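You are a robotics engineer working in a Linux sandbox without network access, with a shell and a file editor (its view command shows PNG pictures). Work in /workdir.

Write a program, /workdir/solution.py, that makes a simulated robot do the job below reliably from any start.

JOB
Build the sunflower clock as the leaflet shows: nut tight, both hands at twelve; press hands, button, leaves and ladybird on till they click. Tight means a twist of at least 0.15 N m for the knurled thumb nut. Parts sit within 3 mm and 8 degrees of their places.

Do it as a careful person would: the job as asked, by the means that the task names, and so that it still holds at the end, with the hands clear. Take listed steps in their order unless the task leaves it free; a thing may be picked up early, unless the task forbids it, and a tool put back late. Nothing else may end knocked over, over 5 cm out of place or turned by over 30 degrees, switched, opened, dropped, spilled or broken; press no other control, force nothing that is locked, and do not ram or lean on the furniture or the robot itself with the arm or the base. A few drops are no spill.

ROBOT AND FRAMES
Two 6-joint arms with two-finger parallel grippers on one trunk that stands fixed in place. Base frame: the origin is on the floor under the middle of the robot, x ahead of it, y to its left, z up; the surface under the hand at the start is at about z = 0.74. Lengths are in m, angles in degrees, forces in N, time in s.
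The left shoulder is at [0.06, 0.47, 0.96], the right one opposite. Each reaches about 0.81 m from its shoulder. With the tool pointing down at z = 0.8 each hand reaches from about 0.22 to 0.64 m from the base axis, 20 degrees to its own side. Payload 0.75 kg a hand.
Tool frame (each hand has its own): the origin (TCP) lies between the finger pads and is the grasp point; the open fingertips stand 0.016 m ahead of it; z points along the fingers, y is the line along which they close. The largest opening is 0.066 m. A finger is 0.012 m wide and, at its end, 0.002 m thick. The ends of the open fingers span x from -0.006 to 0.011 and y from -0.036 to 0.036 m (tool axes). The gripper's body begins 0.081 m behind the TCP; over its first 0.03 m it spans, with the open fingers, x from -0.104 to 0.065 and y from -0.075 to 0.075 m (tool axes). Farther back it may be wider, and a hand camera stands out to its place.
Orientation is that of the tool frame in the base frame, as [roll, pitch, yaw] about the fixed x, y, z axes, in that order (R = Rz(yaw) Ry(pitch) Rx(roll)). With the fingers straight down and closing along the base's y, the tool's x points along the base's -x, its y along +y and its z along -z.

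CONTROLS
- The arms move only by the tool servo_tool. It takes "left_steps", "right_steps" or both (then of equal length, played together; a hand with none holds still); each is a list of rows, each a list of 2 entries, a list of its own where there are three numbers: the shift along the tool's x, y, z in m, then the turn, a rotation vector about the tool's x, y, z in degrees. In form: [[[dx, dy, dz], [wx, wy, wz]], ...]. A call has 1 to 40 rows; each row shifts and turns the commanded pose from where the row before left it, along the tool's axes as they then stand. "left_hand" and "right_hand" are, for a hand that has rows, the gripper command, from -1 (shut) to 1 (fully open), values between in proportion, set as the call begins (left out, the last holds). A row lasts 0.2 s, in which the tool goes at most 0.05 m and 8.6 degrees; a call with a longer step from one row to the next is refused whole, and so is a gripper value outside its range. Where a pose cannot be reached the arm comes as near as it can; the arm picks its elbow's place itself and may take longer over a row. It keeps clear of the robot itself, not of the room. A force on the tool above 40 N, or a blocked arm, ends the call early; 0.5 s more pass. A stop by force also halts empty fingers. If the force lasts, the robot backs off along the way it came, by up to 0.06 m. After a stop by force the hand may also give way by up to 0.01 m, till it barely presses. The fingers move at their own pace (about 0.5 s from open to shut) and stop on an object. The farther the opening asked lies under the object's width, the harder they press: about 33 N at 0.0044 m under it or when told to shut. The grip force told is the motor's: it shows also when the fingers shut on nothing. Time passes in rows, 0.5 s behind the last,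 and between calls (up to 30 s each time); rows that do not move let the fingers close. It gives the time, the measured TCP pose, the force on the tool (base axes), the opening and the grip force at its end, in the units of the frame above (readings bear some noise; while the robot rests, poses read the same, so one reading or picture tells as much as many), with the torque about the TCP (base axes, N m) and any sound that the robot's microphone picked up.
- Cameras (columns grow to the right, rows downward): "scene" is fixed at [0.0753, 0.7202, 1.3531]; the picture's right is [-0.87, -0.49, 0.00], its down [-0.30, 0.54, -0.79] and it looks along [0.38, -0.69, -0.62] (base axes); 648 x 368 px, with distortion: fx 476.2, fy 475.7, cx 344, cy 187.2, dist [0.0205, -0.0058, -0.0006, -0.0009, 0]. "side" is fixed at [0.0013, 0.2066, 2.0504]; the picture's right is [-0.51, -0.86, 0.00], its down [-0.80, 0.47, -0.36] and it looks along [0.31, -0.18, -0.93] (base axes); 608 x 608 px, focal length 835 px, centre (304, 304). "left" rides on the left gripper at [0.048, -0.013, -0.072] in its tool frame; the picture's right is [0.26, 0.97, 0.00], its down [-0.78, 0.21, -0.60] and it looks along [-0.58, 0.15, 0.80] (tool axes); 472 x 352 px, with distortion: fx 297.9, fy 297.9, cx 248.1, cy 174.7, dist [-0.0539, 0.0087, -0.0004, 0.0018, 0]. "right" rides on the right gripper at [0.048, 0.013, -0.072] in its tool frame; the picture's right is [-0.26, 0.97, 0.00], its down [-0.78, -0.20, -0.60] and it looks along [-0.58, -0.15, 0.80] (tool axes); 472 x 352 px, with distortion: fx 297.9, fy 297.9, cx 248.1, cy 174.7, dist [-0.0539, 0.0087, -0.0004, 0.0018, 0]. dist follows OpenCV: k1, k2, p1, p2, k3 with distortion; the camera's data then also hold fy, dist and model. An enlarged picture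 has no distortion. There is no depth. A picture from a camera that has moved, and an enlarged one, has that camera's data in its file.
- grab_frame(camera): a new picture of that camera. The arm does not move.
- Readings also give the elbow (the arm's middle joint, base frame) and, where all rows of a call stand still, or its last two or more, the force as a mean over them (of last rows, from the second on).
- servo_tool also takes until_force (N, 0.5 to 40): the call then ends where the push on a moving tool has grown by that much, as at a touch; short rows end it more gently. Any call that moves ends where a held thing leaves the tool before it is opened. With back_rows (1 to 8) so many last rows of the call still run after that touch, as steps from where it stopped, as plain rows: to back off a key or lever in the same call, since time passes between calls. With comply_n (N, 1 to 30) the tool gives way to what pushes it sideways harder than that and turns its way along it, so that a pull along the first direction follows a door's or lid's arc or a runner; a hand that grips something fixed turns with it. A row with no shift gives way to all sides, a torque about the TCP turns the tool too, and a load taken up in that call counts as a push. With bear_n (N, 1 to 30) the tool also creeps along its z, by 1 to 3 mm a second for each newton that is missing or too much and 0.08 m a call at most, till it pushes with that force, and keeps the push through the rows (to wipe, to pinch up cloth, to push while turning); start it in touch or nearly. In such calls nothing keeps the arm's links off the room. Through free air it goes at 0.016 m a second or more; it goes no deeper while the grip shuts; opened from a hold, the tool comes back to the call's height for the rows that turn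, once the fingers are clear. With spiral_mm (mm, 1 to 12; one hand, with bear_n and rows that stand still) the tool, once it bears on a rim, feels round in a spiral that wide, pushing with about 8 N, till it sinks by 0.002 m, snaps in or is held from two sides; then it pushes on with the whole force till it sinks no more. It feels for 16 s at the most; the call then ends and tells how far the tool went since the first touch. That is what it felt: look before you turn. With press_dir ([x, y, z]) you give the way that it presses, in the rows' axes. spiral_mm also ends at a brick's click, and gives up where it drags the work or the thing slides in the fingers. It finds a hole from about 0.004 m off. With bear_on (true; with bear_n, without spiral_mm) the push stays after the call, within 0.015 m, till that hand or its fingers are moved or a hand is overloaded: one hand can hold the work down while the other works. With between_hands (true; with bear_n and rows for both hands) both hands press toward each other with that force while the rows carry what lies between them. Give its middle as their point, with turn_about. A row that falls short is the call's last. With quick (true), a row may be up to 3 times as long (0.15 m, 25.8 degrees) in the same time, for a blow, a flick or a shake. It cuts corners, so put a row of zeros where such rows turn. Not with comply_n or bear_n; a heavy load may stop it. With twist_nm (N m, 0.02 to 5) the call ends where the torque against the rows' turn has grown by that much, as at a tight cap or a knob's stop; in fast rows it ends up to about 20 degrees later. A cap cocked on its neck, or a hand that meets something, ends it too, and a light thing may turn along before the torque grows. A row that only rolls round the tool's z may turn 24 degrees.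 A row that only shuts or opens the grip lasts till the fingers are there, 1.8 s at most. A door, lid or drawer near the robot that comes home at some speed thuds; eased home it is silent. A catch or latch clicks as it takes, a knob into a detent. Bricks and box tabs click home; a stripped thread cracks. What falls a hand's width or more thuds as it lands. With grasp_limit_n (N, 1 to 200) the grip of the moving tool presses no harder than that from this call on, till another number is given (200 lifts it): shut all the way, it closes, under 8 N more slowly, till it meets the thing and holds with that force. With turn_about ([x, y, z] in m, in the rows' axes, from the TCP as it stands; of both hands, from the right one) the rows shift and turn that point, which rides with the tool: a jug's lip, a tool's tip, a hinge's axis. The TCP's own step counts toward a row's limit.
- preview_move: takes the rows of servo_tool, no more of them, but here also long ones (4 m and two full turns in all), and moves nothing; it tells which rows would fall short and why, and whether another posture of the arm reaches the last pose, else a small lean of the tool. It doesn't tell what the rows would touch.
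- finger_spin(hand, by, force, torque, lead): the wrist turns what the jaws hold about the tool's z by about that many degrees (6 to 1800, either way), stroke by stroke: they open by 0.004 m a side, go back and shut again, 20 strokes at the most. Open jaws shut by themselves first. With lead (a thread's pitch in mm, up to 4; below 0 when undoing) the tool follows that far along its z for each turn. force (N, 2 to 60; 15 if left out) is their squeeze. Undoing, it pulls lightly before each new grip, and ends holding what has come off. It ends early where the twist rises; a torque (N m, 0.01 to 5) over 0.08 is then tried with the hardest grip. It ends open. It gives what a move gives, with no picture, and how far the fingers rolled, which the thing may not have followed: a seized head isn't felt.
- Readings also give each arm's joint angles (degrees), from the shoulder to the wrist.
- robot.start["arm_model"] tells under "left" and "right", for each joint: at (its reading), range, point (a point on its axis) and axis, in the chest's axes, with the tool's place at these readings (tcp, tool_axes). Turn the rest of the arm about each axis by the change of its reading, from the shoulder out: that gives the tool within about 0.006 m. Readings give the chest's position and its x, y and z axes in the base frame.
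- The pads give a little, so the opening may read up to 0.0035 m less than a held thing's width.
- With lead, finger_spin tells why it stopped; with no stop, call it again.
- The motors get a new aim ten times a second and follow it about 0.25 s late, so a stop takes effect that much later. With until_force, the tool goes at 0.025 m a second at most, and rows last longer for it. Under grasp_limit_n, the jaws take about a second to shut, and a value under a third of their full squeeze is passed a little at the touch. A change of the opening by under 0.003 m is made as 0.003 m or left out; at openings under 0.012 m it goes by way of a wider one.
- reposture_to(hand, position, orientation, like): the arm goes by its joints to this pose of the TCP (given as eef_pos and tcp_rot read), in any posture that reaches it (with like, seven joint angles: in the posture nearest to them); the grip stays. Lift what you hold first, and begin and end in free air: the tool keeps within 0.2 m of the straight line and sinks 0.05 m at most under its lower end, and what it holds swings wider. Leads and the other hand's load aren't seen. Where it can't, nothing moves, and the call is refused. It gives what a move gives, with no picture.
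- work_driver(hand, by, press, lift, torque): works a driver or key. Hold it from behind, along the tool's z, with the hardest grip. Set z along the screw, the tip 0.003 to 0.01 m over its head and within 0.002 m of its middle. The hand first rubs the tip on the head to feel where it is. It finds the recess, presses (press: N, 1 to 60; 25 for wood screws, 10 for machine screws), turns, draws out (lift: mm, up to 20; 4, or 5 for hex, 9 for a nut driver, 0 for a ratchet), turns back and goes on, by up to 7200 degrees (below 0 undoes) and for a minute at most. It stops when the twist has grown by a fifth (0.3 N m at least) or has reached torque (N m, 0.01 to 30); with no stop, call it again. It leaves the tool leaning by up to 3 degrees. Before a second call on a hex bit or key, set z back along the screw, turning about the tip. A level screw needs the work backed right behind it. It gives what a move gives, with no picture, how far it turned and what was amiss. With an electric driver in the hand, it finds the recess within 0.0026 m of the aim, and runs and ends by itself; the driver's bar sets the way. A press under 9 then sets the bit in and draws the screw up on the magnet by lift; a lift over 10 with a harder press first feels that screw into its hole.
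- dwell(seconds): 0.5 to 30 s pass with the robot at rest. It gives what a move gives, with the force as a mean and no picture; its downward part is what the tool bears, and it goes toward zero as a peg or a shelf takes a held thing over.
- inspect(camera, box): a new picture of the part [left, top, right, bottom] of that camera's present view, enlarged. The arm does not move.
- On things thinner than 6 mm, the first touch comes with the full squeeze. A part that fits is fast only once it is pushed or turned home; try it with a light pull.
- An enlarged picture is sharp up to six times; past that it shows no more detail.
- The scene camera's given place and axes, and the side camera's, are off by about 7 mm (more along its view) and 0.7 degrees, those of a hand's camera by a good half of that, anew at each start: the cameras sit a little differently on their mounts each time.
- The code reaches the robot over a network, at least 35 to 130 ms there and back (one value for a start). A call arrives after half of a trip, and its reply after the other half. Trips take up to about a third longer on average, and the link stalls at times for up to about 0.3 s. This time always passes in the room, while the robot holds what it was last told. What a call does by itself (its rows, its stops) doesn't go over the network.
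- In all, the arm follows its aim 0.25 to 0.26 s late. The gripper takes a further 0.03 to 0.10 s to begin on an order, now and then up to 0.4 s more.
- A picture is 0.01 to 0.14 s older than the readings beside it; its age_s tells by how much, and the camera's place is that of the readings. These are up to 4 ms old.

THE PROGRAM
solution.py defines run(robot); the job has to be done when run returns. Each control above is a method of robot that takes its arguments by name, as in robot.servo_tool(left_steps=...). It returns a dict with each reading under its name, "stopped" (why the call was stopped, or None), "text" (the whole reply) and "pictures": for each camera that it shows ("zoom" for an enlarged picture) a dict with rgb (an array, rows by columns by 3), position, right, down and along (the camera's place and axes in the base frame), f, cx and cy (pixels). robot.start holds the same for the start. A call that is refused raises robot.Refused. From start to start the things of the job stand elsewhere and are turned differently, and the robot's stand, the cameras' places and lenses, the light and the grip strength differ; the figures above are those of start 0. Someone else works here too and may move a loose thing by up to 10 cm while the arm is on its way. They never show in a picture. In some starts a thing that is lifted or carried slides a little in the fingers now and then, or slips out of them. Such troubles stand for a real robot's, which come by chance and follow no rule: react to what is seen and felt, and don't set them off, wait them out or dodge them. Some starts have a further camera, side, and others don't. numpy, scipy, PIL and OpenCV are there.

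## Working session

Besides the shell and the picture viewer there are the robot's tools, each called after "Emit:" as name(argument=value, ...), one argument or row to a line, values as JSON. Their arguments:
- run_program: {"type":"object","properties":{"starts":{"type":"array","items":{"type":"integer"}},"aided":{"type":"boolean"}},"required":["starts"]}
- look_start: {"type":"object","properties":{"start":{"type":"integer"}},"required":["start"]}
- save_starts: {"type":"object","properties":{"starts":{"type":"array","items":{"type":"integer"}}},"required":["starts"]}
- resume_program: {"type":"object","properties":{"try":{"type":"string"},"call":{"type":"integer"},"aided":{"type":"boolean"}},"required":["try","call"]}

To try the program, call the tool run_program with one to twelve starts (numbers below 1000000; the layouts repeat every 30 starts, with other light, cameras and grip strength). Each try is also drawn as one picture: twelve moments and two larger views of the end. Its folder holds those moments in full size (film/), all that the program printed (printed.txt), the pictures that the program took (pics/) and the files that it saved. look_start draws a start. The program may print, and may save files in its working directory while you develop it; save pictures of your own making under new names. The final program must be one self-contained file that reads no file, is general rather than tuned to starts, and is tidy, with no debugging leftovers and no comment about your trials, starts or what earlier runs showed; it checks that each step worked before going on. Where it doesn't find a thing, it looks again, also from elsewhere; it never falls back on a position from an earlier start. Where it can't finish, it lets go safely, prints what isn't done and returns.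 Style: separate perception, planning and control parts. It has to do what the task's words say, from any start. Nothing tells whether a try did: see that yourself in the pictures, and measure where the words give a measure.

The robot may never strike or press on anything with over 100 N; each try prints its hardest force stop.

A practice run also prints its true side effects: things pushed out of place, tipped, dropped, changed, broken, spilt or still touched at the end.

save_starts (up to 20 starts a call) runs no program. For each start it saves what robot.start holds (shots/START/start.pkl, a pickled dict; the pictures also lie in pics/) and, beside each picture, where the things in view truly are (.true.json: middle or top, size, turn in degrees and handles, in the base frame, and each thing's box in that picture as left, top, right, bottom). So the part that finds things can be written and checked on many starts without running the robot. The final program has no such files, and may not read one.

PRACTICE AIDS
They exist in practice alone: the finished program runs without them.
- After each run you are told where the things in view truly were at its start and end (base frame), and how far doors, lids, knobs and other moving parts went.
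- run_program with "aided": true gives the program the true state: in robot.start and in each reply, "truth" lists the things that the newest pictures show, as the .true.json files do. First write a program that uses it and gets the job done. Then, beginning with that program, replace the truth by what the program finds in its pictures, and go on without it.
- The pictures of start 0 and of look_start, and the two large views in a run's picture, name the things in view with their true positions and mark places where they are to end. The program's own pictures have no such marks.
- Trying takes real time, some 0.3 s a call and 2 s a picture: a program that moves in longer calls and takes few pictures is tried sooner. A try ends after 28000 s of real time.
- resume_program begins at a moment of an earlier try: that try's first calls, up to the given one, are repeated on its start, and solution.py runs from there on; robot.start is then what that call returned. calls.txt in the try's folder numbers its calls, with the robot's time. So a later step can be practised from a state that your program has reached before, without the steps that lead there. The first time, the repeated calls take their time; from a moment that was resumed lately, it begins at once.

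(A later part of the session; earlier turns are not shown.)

```bash
cd /workdir; cat src/50_job.py
```

```text
# =============================================================================
# Control: finding, carrying and setting down
# =============================================================================

class Setback(Exception):
    """A step has not worked; the text says how."""


def require(condition, complaint):
    if not condition:
        raise Setback(complaint)


class Handler:
    """Finds the parts, and moves them about on the table."""
    REST = (0.30, 0.50, 1.05)
    VIEWPOINTS = ([(0.40, 0.28, 1.03), (0.22, 0.30, 1.03), (0.22, 0.10, 1.03), (0.38, 0.12, 1.03),
                   (0.42, 0.18, 0.97, 90), (0.28, 0.06, 0.93, 20), (0.24, 0.20, 1.03, 60)],
                  [(0.30, 0.38, 1.03), (0.30, 0.20, 1.03, -30), (0.42, 0.05, 1.03), (0.20, 0.02, 1.03),
                   (0.30, 0.25, 1.0, 60)])
    SOFT_GRIP = 14

    def __init__(self, robot):
        self.arms = [Arm(robot, side) for side in ('left', 'right')]
        self.scene = Scene(self.arms)
        self.planner = None
        self.origins = {}

    def other(self, arm):
        return self.arms[arm is self.arms[0]]

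    def calibrate(self, arm):
        for gap, slack in ((FULL_OPENING, 4), (25 * MM, 1)):
            arm.set_gap(gap)
            self.scene.calibrate(arm, slack)

    def tour(self, viewpoints, look):
        for arm in self.arms:
            for viewpoint in viewpoints:
                arm.glide(Planner.viewpoint(arm, *viewpoint))
                look(arm)
            arm.glide(Planner.viewpoint(arm, *self.REST))

    def survey(self):
        """Looks for all loose parts afresh. While one is in doubt it looks on top of the others, and from elsewhere."""
        scene = self.scene
        for arm in self.arms:
            self.rest(arm)
            arm.set_gap(FULL_OPENING)
        scene.forget_loose()
        looks = (scene.spot, scene.spot_aloft) if self.planner else (scene.spot,)
        for viewpoints, look in itertools.product(self.VIEWPOINTS, looks):
            if scene.doubtful():
                self.tour(viewpoints, look)
        require(scene.stalk.certainty, 'the stalk is not to be seen')
        scene.biases_known = True
        scene.map_strangers()
        self.planner = self.planner or Planner(scene)

    def travel(self, arm, goal, load=None):
        arm.rebase(arm.joints + arm.lead)
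        arm.reset(arm.bias)
        arm.follow(self.planner.way(arm, goal, load))
        require(not arm.reply['stopped'] and norm(arm.pose[:3, 3] - goal[:3, 3]) < 0.03, 'a move has ended early')

    def rest(self, arm):
        goal = Planner.viewpoint(arm, *self.REST)
        if self.planner is None:
            arm.glide(goal)
        elif norm(arm.pose[:3, 3] - goal[:3, 3]) > 0.05:
            self.travel(arm, goal)

    def sight(self, arm, part, doubt):
        return self.scene.sight(arm, part, doubt) or self.scene.sight(arm, part, 2.5 * doubt)

    def take(self, part, move, force=None):
        """Closes the fingers on a resting part."""
        arm, name = move.arm, part.kind.name
        self.rest(self.other(arm))
        self.travel(arm, backed(part.pose @ move.hold, 0.07))
        arm.set_gap(opening_for(move.pinch))
        require(self.sight(arm, part, 10 * MM) and self.scene.keeps_turn(arm, part), f'the {name} is not where it was')
        arm.settle(backed(part.pose @ move.hold, 0.022), FINGERTIPS, 2 * MM, 5 * MM)
        require(self.sight(arm, part, 3 * MM), f'the {name} is lost from sight')
        for _ in range(4):
            arm.settle(part.pose @ move.hold, FINGERTIPS, 0.9 * MM, MM)
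            self.sight(arm, part, 2 * MM)
            error = apply(inverse(part.pose @ move.hold) @ arm.pose, FINGERTIPS) - FINGERTIPS
            if np.abs(error).max() < 1.3 * MM:
                break
        arm.grip(force or (self.SOFT_GRIP if move.pinch.width > 45 else 200))
        require(-6 < arm.gap / MM - move.pinch.width < 3, f'the fingers have missed the {name}')
        self.scene.sight(arm, part, 3 * MM, tool_slack=floating(0.1, 0.05))
        self.origins[part] = replace(move, hold=inverse(part.pose) @ arm.pose, goal=part.pose)
        part.clicked = False
        part.frame.attach(arm.tool)

    def holds(self, arm, part):
        return arm.gap / MM > 0.6 * self.origins[part].pinch.width

    def check_hold(self, arm, part):
        """Measures the part in the fingers, where it may have slid."""
        require(self.holds(arm, part), f'the {part.kind.name} has slipped out')
        require(any(self.scene.sight_held(arm, part, doubt * MM) for doubt in (2, 6)), f'the {part.kind.name} has slid')

    def pick(self, part, move):
        self.take(part, move)
        move.arm.glide(shifted(move.arm.pose, 0.03 * UP))
        self.check_hold(move.arm, part)

    def set_down(self, part, move):
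        arm = move.arm
        arm.glide(shifted(move.goal @ inverse(part.frame.local), -0.004 * UP), 0.3, free=False)
        arm.set_gap(opening_for(move.pinch))
        part.lay_flat()
        arm.glide(shifted(backed(arm.pose, 0.04), 0.01 * UP))

    def shift(self, part, move):
        """Carries the part to the goal; the stalk is slid there once it bears other parts."""
        require(move, f'there is no way to move the {part.kind.name}')
        if self.scene.riding(part.frame):
            self.take(part, move)
        else:
            self.pick(part, move)
            self.travel(move.arm, shifted(move.goal @ inverse(part.frame.local), 0.02 * UP), part)
            self.check_hold(move.arm, part)
        self.set_down(part, move)
        require(self.sight(move.arm, part, 6 * MM), f'the {part.kind.name} does not lie where it was put')

    def relay(self, part):
        """Moves the part to a place from which it can be built in, or nearer to that."""
        move = self.planner.parking(part, may_displace=part.radius > 0.05)
        require(move, f'there is no place for the {part.kind.name}')
        covered = footprint(part.kind, move.goal)
        for other in self.planner.waiting():
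            if other is not part and self.planner.gap(other, covered) < 5 * MM:
                self.shift(other, self.planner.parking(other, [covered]))
        self.shift(part, move)

    def make_room(self, margin):
        for part in self.planner.waiting():
            if is_aloft(part.pose) or self.planner.gap(part, clock_footprint(self.planner.site, part.kind)) < margin:
                self.relay(part)

    def place_stalk(self, kind):
        """Sees to it that the stalk lies where the hands can do that step, with room for the clock."""
        planner, stalk = self.planner, self.scene.stalk
        for _ in range(4):
            if planner.stalk_is_handy(kind):
                break
            planner.choose_site()
            self.make_room(planner.CLOCK_MARGIN)
            move = planner.transfer(stalk, [planner.site], (0, 15, 25, 33))
            if self.scene.riding(stalk.frame) or (move and move.cost < 14):
                self.shift(stalk, move)
            else:
                self.relay(stalk)
        require(planner.stalk_is_handy(kind), 'the stalk lies out of reach')
        planner.site = stalk.pose
        self.make_room(planner.CLOCK_MARGIN / 2)

    def post_lookout(self, arm, part, busy):
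        """Brings the hand to where it sees the part's seat from the side, clear of the other hand's poses."""
        target = apply(self.scene.stalk.pose @ part.kind.seat_pose(), 0.015 * UP)
        arm.set_gap(FULL_OPENING)
        self.travel(arm, self.planner.lookout(arm, target, [self.other(arm).pose, *busy]))
        self.scene.sight(arm, self.scene.stalk, 6 * MM, lying(0.5, 0.3))

    def inspect_seat(self, part):
        """Measures a part that was left on its post from both sides; returns whether it is seated."""
        for arm in self.arms:
            self.post_lookout(arm, part, [])
        if not self.scene.find_on_post(self.arms, part):
            part.forget()
            raise Setback(f'the {part.kind.name} is not on its post')
        return part.check_seat()

    def stays_on_post(self, arm, part):
        """Whether a part that the hand has brought is threaded on its post, and is not to be taken off again."""
        if part is self.scene.stalk:
            return False
        from_table = self.origins[part].goal[2, 3] < TABLE_Z + 6 * MM
        gate = part.kind.gates[-1] if from_table and self.holds(arm, part) else part.kind.tip
        return self.scene.is_past(part, gate * MM)

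    def let_go(self, arm):
        """Frees the hand: a part that is on its post or on the table stays there, any other goes back to where it lay."""
        for part in self.scene.riding(arm.tool):
            origin = self.origins[part]
            if self.stays_on_post(arm, part):
                part.frame.attach(self.scene.stalk.frame)
            elif not self.holds(arm, part):
                part.forget()
            elif part.pose[2, 3] < TABLE_Z + 6 * MM:
                part.lay_flat()
            else:
                part.frame.local = inverse(origin.hold)
                arm.follow(self.planner.way(arm, shifted(origin.goal @ origin.hold, 0.02 * UP), part))
                self.set_down(part, origin)
        arm.set_gap(min(arm.gap + 10 * MM, FULL_OPENING))
        arm.glide(shifted(arm.pose, UP * max(TABLE_Z + 0.14 - arm.pose[2, 3], 0)))


# =============================================================================
# Control: putting a part on its post
# =============================================================================

class Fitting:
    """One hand brings a part to its seat on the stalk while the other looks on from the side."""
    PRESSES = (20, 26, 30)

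    def __init__(self, handler, part, move):
        self.handler, self.scene, self.stalk = handler, handler.scene, handler.scene.stalk
        self.part, self.kind, self.move = part, part.kind, move
        self.arm, self.observer = move.arm, handler.other(move.arm)
        self.seat = inverse(self.stalk.pose) @ move.goal
        self.clicks = self.arm.clicks

    def offset(self):
        """Where the part is from its seat."""
        return step_between(self.stalk.pose @ self.seat, self.part.pose)

    def height(self):
        return self.seat[2, 3] + self.offset()[2]

    def hole(self):
        """The foot of the part's hole in the tool's frame."""
        return self.part.frame.local[:3, 3]

    def hover(self, height):
        """The tool's pose that has the part over its seat, at that height on the stalk."""
        return self.stalk.pose @ shifted(self.seat, (height - self.seat[2, 3]) * UP) @ inverse(self.part.frame.local)

    def miss(self):
        """The sideways shift that brings the hole onto the post's axis."""
        return apply(self.hover(self.height()), self.hole()) - self.part.pose[:3, 3]

    def guesses(self, doubt):
        """Other ways in which the part may sit in the hand: swung about the fingertips, or along the line of sight."""
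        held = self.part.frame.local
        if self.kind in (RING, DIAL):
            return [pose_of(FINGERTIPS, turn((0, angle * DEG, 0))) @ pose_of(-FINGERTIPS) @ held
                    for angle in (np.arange(-12, 12, 2.5) if doubt > 1 else (2, -2, -4, -6))]
        away = unit(self.hole() - self.arm.camera.local[:3, 3])
        return [shifted(held, depth * MM * away) for depth in ((1.7, -1.7, 3.5, -3.5) if doubt > 1 else ())]

    def look(self, doubts=(0.4, 2)):
        """Measures the part against the clock; a hand that has lost the clock from sight looks for it again."""
        arms = (self.arm, self.observer)
        for doubt in doubts:
            witnesses = self.scene.watch(arms, self.part, floating(doubt, 2 * doubt), self.guesses(doubt))
            if witnesses == arms:
                break
            for arm in set(arms).difference(witnesses):
                self.scene.sight(arm, self.stalk, 12 * MM, lying(0.5, 0.3) if witnesses else None)
        yaw = yaw_of(inverse(self.stalk.pose @ self.seat) @ self.part.pose)
        self.seat = self.seat @ flat_pose(0, 0, 0, yaw - self.kind.misturn(yaw))
        self.part.clicked = self.arm.clicks > self.clicks
        require(self.handler.holds(self.arm, self.part), f'the {self.kind.name} has slipped out')
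        require(witnesses or self.part.clicked, f'the {self.kind.name} is lost from sight')

    def run(self):
        handler, part, arm = self.handler, self.part, self.arm
        if part.loose:
            handler.pick(part, self.move)
            handler.travel(arm, self.hover((self.kind.tip + 18) * MM), part)
            handler.check_hold(arm, part)
            require(handler.sight(arm, self.stalk, 10 * MM), 'the stalk is not where it was')
        else:
            handler.take(part, self.move)
        handler.post_lookout(self.observer, part, [self.hover(self.seat[2, 3])])
        self.look((2, 3))
        for gate in self.kind.gates:
            self.pass_gate(gate * MM)
        self.lower()
        if self.kind.clicks and not part.clicked:
            self.press_home()
        self.release()

    def pass_gate(self, gate):
        """Takes the part down past a tip or a shoulder of the post, feeling for the hole where it is nearly in."""
        dipped = False
        for _ in range(8):
            if self.scene.is_past(self.part, gate):
                return
            dipped = not (dipped and norm(self.miss()) < 1.8 * MM)
            if dipped:
                self.aim(gate)
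                self.arm.dip(self.hole(), self.height() - gate + 6 * MM, free=False)
            else:
                self.arm.dip(self.hole(), self.height() - gate + 5 * MM, free=False)
                self.arm.feel(self.hole(), self.miss(), 1.5 * MM, self.height() - gate + 2 * MM)
            self.look()
        require(self.scene.is_past(self.part, gate), f'the {self.kind.name} does not go on')

    def aim(self, gate):
        """Brings the hole just above the gate, to where a dip of the arm takes it through."""
        for _ in range(5):
            above, way = self.height() - gate, self.arm.dip_way(self.hole())
            lands_off = norm((self.miss() - above * way)[:2])
            on_target = 0.5 * MM < above < 8 * MM and lands_off < 0.8 * MM and norm(self.offset()[3:]) < 2.5 * DEG
            if on_target or self.scene.is_past(self.part, gate):
                return
            if above < MM:
                self.arm.dip(self.hole(), above - 3 * MM)
            goal = shifted(self.hover(gate), -(6 if above > 10 * MM else 3) * MM * way)
            self.arm.settle(goal, self.hole(), 0.6 * MM, 1.8 * MM)
            self.look()

    def lower(self):
        """Takes the part down bit by bit till it rests, and turns it the right way."""
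        rest, last_gate = self.kind.rest * MM, self.kind.gates[-1] * MM
        for _ in range(4):
            if self.height() < rest + 2.5 * MM and abs(self.offset()[5]) < 1.5 * DEG:
                return
            self.arm.glide(self.hover(self.height() - np.clip(self.height() - rest + 2 * MM, 0, 10 * MM)), 0.25, free=False)
            self.look()
            require(self.scene.is_past(self.part, last_gate + MM), f'the {self.kind.name} does not go down')

    def square_up(self):
        """Grips a hub anew if it sits askew between the fingers, as it would turn under the press."""
        part, arm, square = self.part, self.arm, self.kind.pinches[0]
        bearing = yaw_of(inverse(part.pose) @ arm.pose @ HANGING)
        skew = wrap(bearing - square.bearing * DEG, np.pi)
        if self.kind.period and abs(skew) > 4 * DEG:
            part.frame.attach(self.stalk.frame)
            arm.set_gap(opening_for(square))
            arm.settle(part.pose @ hold_of(replace(square, bearing=(bearing - skew) / DEG), 0), FINGERTIPS, MM, MM)
            arm.grip()
            part.frame.attach(arm.tool)
            self.look((2, 3))
            self.lower()

    def press_home(self):
        self.square_up()
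        for force in self.PRESSES:
            if not self.part.clicked:
                self.arm.press(force)
                self.look()

    def release(self):
        """Lets go, and measures where the part has come to rest."""
        self.part.frame.attach(self.stalk.frame)
        self.arm.set_gap((self.move.pinch.width + 8) * MM)
        self.arm.glide(shifted(self.arm.pose, 0.03 * UP), 0.5)
        self.scene.find_on_post((self.arm, self.observer), self.part)
        self.part.check_seat()


# =============================================================================
# Control: running the nut down
# =============================================================================

class Tightening:
    """One hand holds the stalk by its stem, and the other turns the nut, stroke by stroke."""
    STROKES = 24
    SWING = 135 * DEG
    TWISTS = (0.25, 0.25, 0.25, 0.25, 0.22, 0.2, 0.18)

    def __init__(self, handler):
        self.handler, self.scene = handler, handler.scene
        self.stalk, self.nut = self.scene.stalk, self.scene.parts[NUT]
        stem = apply(self.stalk.pose, np.array([STEM_END.x, STEM_END.y, 0]) * MM)
        self.holder, self.turner = sorted(handler.arms, key=lambda arm: norm(arm.kinematics.shoulder - stem))

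    def look(self):
        arms, nut = (self.turner, self.holder), self.nut
        for _ in range(2):
            if self.scene.watch(arms, nut, [0.3, 0.3, 1, 0.3, 0.3, 5]):
                nut.frame.anchor = nut.on_post(NUT.seat[2] * MM + np.clip(self.gap(), 0, NUT.thread * MM))
                return
            for arm in arms:
                self.scene.sight(arm, self.stalk, 10 * MM)
        raise Setback('the thumb nut is lost from sight')

    def gap(self):
        """How far the nut is from the disc."""
        return self.nut.frame.local[2, 3] - NUT.seat[2] * MM

    def round_nut(self, yaw):
        """The tool's pose that has the nut between the fingertips."""
        hold = hold_of(Pinch(0, 0, max(3 - self.gap() / MM, 1.5), 0, 26), 0)
        return flat_pose(*self.nut.pose[:3, 3], yaw) @ hold

    def centre(self):
        turner = self.turner
        for _ in range(3):
            self.look()
            goal = self.round_nut(yaw_of(turner.pose @ HANGING))
            miss = norm(apply(goal, FINGERTIPS) - apply(turner.pose, FINGERTIPS))
            turner.settle(goal, FINGERTIPS, MM, 1.2 * MM)
            if miss < 5 * MM:
                return

    def stroke(self, twist):
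        """Turns the nut as far as the wrist goes; returns whether that twist has stopped it within a quarter turn."""
        turner = self.turner
        turner.roll_to(-self.SWING)
        self.centre()
        turner.grip()
        if turner.gap > 20 * MM:
            turner.roll_to(self.SWING, twist_nm=twist)
        stopped = turner.gap > 20 * MM and 'torque' in (turner.reply['stopped'] or '')
        turner.set_gap(40 * MM)
        return stopped and turner.joints[5] < 90 * DEG - self.SWING

    def run_down(self):
        """Turns the nut till it is tight. Once it is down, less twist is asked by and by, as the fingers may slip."""
        twists = list(self.TWISTS)
        for _ in range(self.STROKES):
            if self.stroke(twists[0]) and self.gap() < 1.5 * MM:
                return
            if self.gap() < 0.7 * MM:
                twists = twists[1:] or twists
        raise Setback('the thumb nut does not get tight')

    def run(self):
        handler, holder, turner = self.handler, self.holder, self.turner
        handler.take(self.stalk, Move(0, holder, STEM_END, hold_of(STEM_END, 42)), handler.SOFT_GRIP)
        facing = bearing_of(turner.kinematics.shoulder - self.nut.pose[:3, 3])
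        handler.travel(turner, shifted(self.round_nut(facing), 0.06 * UP))
        turner.set_gap(40 * MM)
        require(self.scene.sight(turner, self.stalk, 6 * MM, lying(0.5, 0.3)), 'the stalk is not where it was')
        turner.settle(shifted(self.round_nut(facing), 0.015 * UP), FINGERTIPS, 2 * MM, 4 * MM)
        self.run_down()
        self.nut.frame.local = self.nut.frame.anchor = self.nut.on_post(NUT.seat[2] * MM)
        for arm in (turner, holder):
            handler.let_go(arm)


# =============================================================================
# Control: the job
# =============================================================================

class Job:
    SETBACKS = 14

    def __init__(self, robot):
        self.troubles = (Setback, robot.Refused)
        self.handler = Handler(robot)
        self.scene = self.handler.scene
        self.tight = False

    def undone(self):
        return [kind for kind in STEPS if not self.scene.parts[kind].seated or (kind is NUT and not self.tight)]

    def build_in(self, part):
        handler = self.handler
        require(part.certainty, f'the {part.kind.name} is not to be seen')
        for attempt in range(4):
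            move = handler.planner.mounting(part)
            if not part.loose or (move and move.cost < 7 + 2 * attempt):
                break
            handler.relay(part)
        for _ in range(3):
            if part.loose or not handler.inspect_seat(part):
                move = handler.planner.mounting(part)
                require(move, f'the {part.kind.name} lies out of reach')
                Fitting(handler, part, move).run()
            if part.seated:
                return
        raise Setback(f'the {part.kind.name} is not home')

    def step(self, kind):
        part = self.scene.parts[kind]
        if part.loose and self.scene.is_round_post(part):
            part.frame.attach(self.scene.stalk.frame)
        self.handler.place_stalk(kind)
        if part.seated:
            Tightening(self.handler).run()
            self.tight = True
        else:
            self.build_in(part)

    def attempt(self, action, *arguments):
        """Runs the action; returns whether it went well, and says so if it did not."""
        try:
            action(*arguments)
        except self.troubles as trouble:
            print(f'Setback: {trouble}.')
            return False
        return True

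    def build(self):
        self.handler.survey()
        while self.undone():
            self.step(self.undone()[0])

    def run(self):
        handler = self.handler
        for arm in handler.arms:
            self.attempt(handler.calibrate, arm)
        for _ in range(self.SETBACKS):
            if self.attempt(self.build):
                break
            for arm in handler.arms:
                self.attempt(handler.let_go, arm)
        for arm in handler.arms:
            self.attempt(handler.rest, arm)
        undone = ', '.join(kind.name for kind in self.undone())
        print(f'Not done: {undone}.' if undone else 'The clock is built.')


def run(robot):
    Job(robot).run()
```

```bash
cd /workdir; cat src/25_scene.py
```

```text
# =============================================================================
# Perception: what is where
# =============================================================================

class Part(Body):
    """A part of the kit. Its frame rides on nothing while it lies loose, else on a hand or on the stalk."""
    NOWHERE = pose_of((0, 0, -1))

    def __init__(self, kind):
        super().__init__(kind.solids, Frame(self.NOWHERE))
        self.kind = kind
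        self.certainty = 0.0
        self.clicked = False

    @property
    def pose(self):
        return self.frame.world()

    @property
    def loose(self):
        return self.frame.parent is None

    @property
    def seated(self):
        return self.frame.anchor is not None

    def forget(self):
        self.frame.attach(None)
        self.frame.local, self.certainty = self.NOWHERE, 0.0

    def lay_flat(self):
        self.frame.attach(None)
        self.frame.local = flat_pose(*self.pose[:2, 3], TABLE_Z, yaw_of(self.pose))

    def on_post(self, height):
        """Its pose on the stalk at that height, if it is centred and level."""
        return flat_pose(*self.kind.seat_pose()[:2, 3], height, yaw_of(self.frame.local))

    def check_seat(self):
        """Counts the part as seated if it sits on its post as the leaflet shows, and returns that."""
        kind, pose, home = self.kind, self.frame.local, self.on_post(self.kind.rest * MM)
        offset = (pose - home)[:3, 3] / MM
        sits = (norm(offset[:2]) < 2.2 and -2.5 < offset[2] < (0.7 if kind.clicks and not self.clicked else 1.8)
                and abs(kind.misturn(yaw_of(pose))) < 7 * DEG and tilt_of(pose) < (3.5 if self.radius > 0.025 else 7) * DEG)
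        self.frame.anchor = home if sits else None
        return sits


def is_aloft(pose):
    """Whether a loose part at that pose lies on or against another thing."""
    return pose[2, 3] > TABLE_Z + 5 * MM or tilt_of(pose) > 4 * DEG


def along_sight(eye, point, height):
    """The point at that height above the table that lies behind or before the given one."""
    return eye + (point - eye) * (TABLE_Z + height - eye[2]) / (point[2] - eye[2])


@dataclass
class Sighting:
    """Where a hand saw a loose part."""
    arm: object
    joints: np.ndarray
    part: Part
    relative: np.ndarray    # the part's pose in the tool's frame
    certainty: float
    maybe_aloft: bool

    def pose(self, bias):
        return self.arm.kinematics.pose(self.joints + bias) @ self.relative

    def place(self):
        """The part's pose. One that lies on the table is where the line of sight meets that."""
        pose = self.pose(self.arm.bias)
        if self.maybe_aloft and is_aloft(pose):
            return pose
        eye = apply(pose @ inverse(self.relative), self.arm.camera.local[:3, 3])
        return flat_pose(*along_sight(eye, pose[:3, 3], 0), yaw_of(pose))


def joint_biases(arms, sightings):
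    """How far each joint's reading is off, so that all sightings of a part have it flat on the table, at one place."""
    parts = list(dict.fromkeys(sighting.part for sighting in sightings))
    noise = np.r_[1.5, 1.5, 1, 0.5, 0.5, 0.3] * np.repeat([MM, DEG], 3)

    def residuals(values):
        biases, places = dict(zip(arms, values[:12].reshape(2, 6))), dict(zip(parts, values[12:].reshape(-1, 3)))
        misses = []
        for sighting in sightings:
            pose, (x, y, yaw) = sighting.pose(biases[sighting.arm]), places[sighting.part]
            misses.append(np.r_[pose[:3, 3] - (x, y, TABLE_Z), pose[:2, 2], wrap(yaw_of(pose) - yaw, 30 * DEG)] / noise)
        return np.r_[np.ravel(misses), values[:12] / np.radians(np.tile([2, 1, 2, 3, 3, 4], 2))]

    values = np.r_[arms[0].bias, arms[1].bias, np.ravel([(*p.pose[:2, 3], yaw_of(p.pose)) for p in parts])]
    for loss in ('soft_l1', 'cauchy'):
        values = least_squares(residuals, values, loss=loss, f_scale=1.5, x_scale=0.01, max_nfev=15).x
    return values[:12].reshape(2, 6)


def surroundings(parts, margin):
    hull = np.vstack([part.world_hull() for part in parts])
    return np.vstack([hull + margin * heading(angle) for angle in np.arange(4) * np.pi / 2])


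def perches(base):
    """Level poses, spread over the top of a part."""
    return [pose_of(top) for top in {tuple(np.round(top / 0.014)): top for top in apply(base.pose, base.kind.skin)}.values()]


def slants(part, pose, eye):
    """Poses in which the part looks about as it does in the given one: nearer or farther, level or leaning."""
    leans = [np.eye(3), *(turn(14 * DEG * heading(angle)) for angle in np.arange(6) * np.pi / 3)]
    return [pose_of(along_sight(eye, apply(pose, part.middle), height), lean @ pose[:3, :3]) @ pose_of(-part.middle)
            for height, lean in itertools.product(np.arange(0.015, 0.1, 0.02), leans)]


def lying(shift, turn_by):
    """The slack of a thing that lies flat."""
    return [shift, shift, 1e-3, 1e-3, 1e-3, turn_by]


def floating(shift, turn_by):
    return [shift] * 3 + [turn_by] * 3


TOOL_SLACK = floating(1.5, 0.4)
SEAT_SLACK = [0.3, 0.3, 0.1, 0.1, 0.1, 1]


class Scene:
    """The parts and the other things on the table, as the hands' cameras show them."""

    def __init__(self, arms):
        self.arms = arms
        self.parts = {kind: Part(kind) for kind in KIT}
        self.stalk = self.parts[STALK]
        self.table_colours = {}
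        self.sightings, self.glances = [], []
        self.biases_known = False
        self.strangers = np.zeros((0, 2))

    def known(self):
        return [part for part in self.parts.values() if part.certainty]

    def hiders(self):
        return [*self.known(), *(body for arm in self.arms for body in arm.bodies)]

    def riding(self, frame):
        return [part for part in self.parts.values() if part.frame.parent is frame]

    def group(self, part):
        """The part and what is seated on it."""
        return [part, *(rider for rider in self.riding(part.frame) if rider.seated)]

    def is_past(self, part, gate):
        """Whether the part has surely gone over the gate of its post at that height."""
        pose = inverse(self.stalk.pose) @ part.pose
        lifted_side = pose[2, 3] + 0.15 * part.radius * tilt_of(pose)
        return (lifted_side < gate - part.kind.bite * MM and tilt_of(pose) < 12 * DEG
                and norm((pose - part.kind.seat_pose())[:2, 3]) < 4.5 * MM)

    def is_round_post(self, part):
        """Whether the part lies so near the axis of its post that this must go through its hole."""
        pose = inverse(self.stalk.pose) @ part.pose
        return part.certainty > 0 and norm((pose - part.kind.seat_pose())[:2, 3]) < max(0.2 * part.radius, 7 * MM)

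    def colour_view(self, arm, view):
        if arm not in self.table_colours:
            self.table_colours[arm] = table_colour(view)
        return ColourView(view, self.table_colours[arm])

    def calibrate(self, arm, slack):
        """Finds how the camera sits on the hand from where it sees the fingers."""
        fingers = list(arm.fingers.values())
        view = arm.picture()
        fit = Fit([view], [fingers], self.hiders(), {arm.camera: floating(slack, 0.1 * slack)})
        if slack > 1:
            fit.catch(0.012, 0).refine((20, 12, 8))
        return fit.refine((5, 3, 2)).keep(0.75)

    # -- finding things -----------------------------------------------------------------------------------------------

    def forget_loose(self):
        """Forgets the loose parts. The stalk, which others may hide, counts as lying where it did till it is seen."""
        self.sightings, self.glances = [], []
        self.stalk.certainty = min(self.stalk.certainty, 0.3)
        for part in self.parts.values():
            if part.loose and part is not self.stalk:
                part.forget()

    def doubtful(self):
        return [part for part in self.parts.values() if part.loose and part.certainty < 0.7]

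    def spot(self, arm):
        """Looks for the loose parts in what the hand's camera shows now, and keeps the likeliest place of each."""
        colours = self.colour_view(arm, arm.picture())
        self.glances.append((arm, arm.joints, colours))
        for part in sorted(self.parts.values(), key=lambda part: -part.radius):
            for pose in self.candidates(part, colours) if part.loose else ():
                wanted = self.is_landmark(part) and norm(pose[:3, 3] - part.pose[:3, 3]) < 0.05
                if (wanted or part.certainty < 0.85) and not self.taken(pose[:3, 3], part):
                    self.examine(arm, part, pose)

    def spot_aloft(self, arm):
        """Looks for doubtful parts on or against others: by their colour and, as brass hardly shows on yellow, by edges."""
        for part in self.doubtful():
            if self.riding(part.frame):
                continue
            colours = self.colour_view(arm, arm.picture())
            searches = [slants(part, shifted(pose, 0.03 * UP), colours.view.eye())
                        for pose in colours.candidates(part.kind, 0.03)[:2]]
            if 'ochre' in part.kind.colours:
                searches += [perches(base) for base in self.known() if base.radius > 0.025]
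            for poses in searches:
                if part in self.doubtful():
                    self.try_poses(arm, part, poses)

    def try_poses(self, arm, part, poses):
        """Fits the part from each of these poses, and examines the best outcome."""
        before, hiders, trials = part.frame.local, [*{*self.hiders(), part}], []
        view = arm.picture(np.vstack([apply(pose, part.hull) for pose in poses]))
        for pose in poses:
            part.frame.local = pose
            fit = Fit([view], [[part]], hiders, {part.frame: floating(8, 8)}).catch(0.012).refine((10, 6, 3))
            trials.append((fit.agreement([part]), part.pose))
        part.frame.local = before
        agreement, pose = max(trials, key=lambda trial: trial[0])
        if agreement > 0.45:
            self.examine(arm, part, pose, maybe_aloft=True)

    def candidates(self, part, colours):
        """Where the part may lie. A stalk that bears petals shows by them, and its turn by the green of its stem."""
        group = self.group(part)
        if len(group) == 1:
            return colours.candidates(part.kind)[:3]
        petals, before, turns = RING if self.parts[DIAL].loose else DIAL, part.frame.local, []
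        for pose, other in itertools.product(colours.candidates(petals, petals.rest * MM)[:2], (np.eye(4), *PETAL_TURNS)):
            part.frame.local = pose @ other
            turns.append((colours.share(part, part.kind.colours, [*self.hiders(), *group]), part.pose))
        part.frame.local = before
        return [pose for green, pose in sorted(turns, key=lambda item: -item[0])[:2] if green > 0.3]

    def is_landmark(self, part):
        """Whether sightings of the part are to tell the joints' biases."""
        return part.radius > 0.05 and not self.biases_known

    def taken(self, point, asker):
        """Whether a surely known part covers that point of the table."""
        return any(norm(apply(part.pose, part.kind.skin)[:, :2] - point[:2]).min() < 6 * MM for part in self.known()
                   if part.certainty > 0.75 and self.stalk not in (part, asker) and part is not asker)

    def examine(self, arm, part, pose, maybe_aloft=False):
        """Takes the part to lie near that pose, if an enlarged picture bears that out better than its last place."""
        before, group = part.frame.local, self.group(part)
        part.frame.local = pose
        view = arm.picture(surroundings(group, 0.015))
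        hiders = [*{*self.hiders(), *group}]
        rise, lean = (8, 8) if maybe_aloft else (6, 3) if self.is_landmark(part) else (1, 0.2)
        slack = {part.frame: [10, 10, rise, lean, lean, 10]}
        Fit([view], [group], hiders, slack).catch(0.012).refine((14, 10, 6, 4))
        clear = self.choose_turn(view, part, hiders)
        fit = Fit([view], [group], hiders, slack).refine((4, 2))
        whole = sum(len(Outline(view, body, [part, *self.riding(part.frame)]).points) for body in group)
        shown = fit.support(group, view)[1] / max(whole, 1)
        colour = self.colour_view(arm, view).share(part, part.kind.colours, hiders)
        certainty = fit.agreement(group) * min(1, 0.3 + shown) * min(1, 0.4 + colour) * (1 if clear else 0.65)
        relative, part.frame.local = inverse(arm.pose) @ part.pose, before
        if certainty > 0.5:
            self.add(Sighting(arm, arm.joints, part, relative, certainty, maybe_aloft))

    def choose_turn(self, view, part, hiders):
        """Gives the part that one of its lookalike poses which clearly fits best; returns whether there is one."""
        trials, found, group = [], part.pose, self.group(part)
        for other in (np.eye(4), *part.kind.lookalikes):
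            part.frame.local = found @ other
            fit = Fit([view], [group], hiders, {part.frame: lying(3, 3)}).refine((6, 3))
            trials.append((fit.agreement(group), part.pose))
        (best, pose), *others = sorted(trials, key=lambda trial: -trial[0])
        clear = all(best - agreement > 0.02 for agreement, _ in others)
        part.frame.local = pose if clear else found
        return clear

    def add(self, sighting):
        """Places each part by its best sighting, with the joints' biases that fit the landmarks best."""
        self.sightings.append(sighting)
        self.place_sighted()
        sure = [seen for seen in self.sightings if self.is_landmark(seen.part) and seen.certainty > 0.7
                and norm(seen.place()[:3, 3] - seen.part.pose[:3, 3]) < 0.05]
        if any(seen is sighting for seen in sure):
            for arm, bias in zip(self.arms, joint_biases(self.arms, sure)):
                arm.reset(bias)
            self.place_sighted()

    def place_sighted(self):
        for sighting in sorted(self.sightings, key=lambda sighting: sighting.certainty):
            sighting.part.frame.local, sighting.part.certainty = sighting.place(), sighting.certainty

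    def map_strangers(self):
        """Notes where coloured things stand that are no part of the kit."""
        vivid, bare = np.zeros(MAP_SHAPE, bool), np.zeros(MAP_SHAPE, bool)
        while self.glances:
            arm, joints, colours = self.glances.pop()
            colours.view.frame = Frame(arm.kinematics.pose(joints + arm.bias) @ arm.camera.local)
            mask = 1 - colours.mask(PLAIN)
            _, blobs = cv2.connectedComponents(mask)
            pixels = colours.view.project(np.vstack([apply(p.pose, p.kind.skin) for p in self.known()]))
            columns, rows = np.round(pixels[colours.view.inside(pixels)]).astype(int).T
            mask[np.isin(blobs, blobs[rows, columns])] = 0
            vivid |= cv2.morphologyEx(colours.from_above(mask, 0), cv2.MORPH_OPEN, disc_mask(5 * MM)) > 0
            bare |= cv2.erode(colours.from_above(colours.mask(['table']), 0), disc_mask(8 * MM)) > 0
        self.strangers = MAP_CORNER + np.argwhere((vivid & ~bare)[::3, ::3])[:, ::-1] * 3 * CELL

    # -- measuring things that are about where they are expected ------------------------------------------------------

    def sight(self, arm, part, doubt, slack=None, tool_slack=TOOL_SLACK):
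        """Measures a resting part, which may be that far off, and the hand's pose with it."""
        if part.frame.parent is self.stalk.frame:
            return self.sight(arm, self.stalk, doubt) and self.find_on_post([arm], part)
        group = self.group(part)
        view = arm.picture(surroundings(group, doubt + 5 * MM))
        slacks = {part.frame: slack or (floating if is_aloft(part.pose) else lying)(doubt / MM, 3), arm.tool: tool_slack}
        return Fit([view], [group], self.hiders(), slacks).solve(doubt, 8 * DEG).keep(0.5 if len(group) == 1 else 0.45)

    def keeps_turn(self, arm, part):
        """Whether a part that has just been measured lies the way round that it was taken to."""
        before = part.pose
        if part.loose and part.kind.lookalikes:
            self.choose_turn(arm.picture(surroundings([part], 5 * MM)), part, self.hiders())
        return abs(yaw_of(inverse(before) @ part.pose)) < 15 * DEG

    def sight_held(self, arm, part, doubt):
        """Measures how a part sits in the hand. One view hardly tells its depth, so that is left to its swing."""
        group = self.group(part)
        view = arm.picture(surroundings(group, doubt + 3 * MM))
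        slack = floating(doubt / MM, 1.5 * doubt / MM)
        slack[2] = 0.15 + slack[3] * DEG * norm(part.frame.local[:3, 3] - FINGERTIPS) / MM
        return Fit([view], [group], self.hiders(), {part.frame: slack}).solve(doubt, 8 * DEG).keep()

    def watch(self, arms, part, slack, guesses=()):
        """Measures a part against the clock, from the hand that handles it and maybe from the side.

        Returns the hands whose pictures bear the result out.
        """
        if self.stalk.loose:
            self.stalk.lay_flat()
        clock = [built for built in self.group(self.stalk) if built is not part]
        post = self.stalk.pose @ part.kind.seat_pose()
        around = apply(post, np.c_[circle(0.032, 8), np.zeros(8)])
        near = [point + offset for point in (post[:3, 3], part.pose[:3, 3]) for offset in (-0.015 * UP, 0.02 * UP)]
        crops = np.vstack([around, around - 0.02 * UP, surroundings([part], 3 * MM)]), np.vstack([around, near])
        views = {arm: arm.picture(crop) for arm, crop in zip(arms, crops)}
        slacks = {**{built.frame: SEAT_SLACK for built in clock}, **{arm.tool: TOOL_SLACK for arm in arms},
                  self.stalk.frame: [1, 1, 0.2, 0.3, 0.3, 0.7], part.frame: slack}
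        starts = [{part.frame: guess} for guess in guesses]
        for witnesses in dict.fromkeys([tuple(arms), *zip(arms)]):
            fit = Fit([views[arm] for arm in witnesses], [[part], clock], self.hiders(), slacks)
            if fit.solve(5 * MM, starts=starts).keep(0.45):
                return witnesses
        return ()

    def find_on_post(self, arms, part):
        """Measures a part that is left on its post, where it rests on its seat or is caught above that."""
        last, anchor = part.frame.local, part.frame.anchor
        part.frame.local = part.frame.anchor = part.on_post(part.kind.rest * MM)
        guesses = [last, *(part.on_post(gate * MM) for gate in part.kind.gates if gate < part.kind.tip)]
        witnesses = self.watch(arms, part, [0.5, 0.5, 10, 3, 3, 3], guesses)
        part.frame.anchor = anchor
        if not witnesses:
            part.frame.local = last
        return witnesses
```

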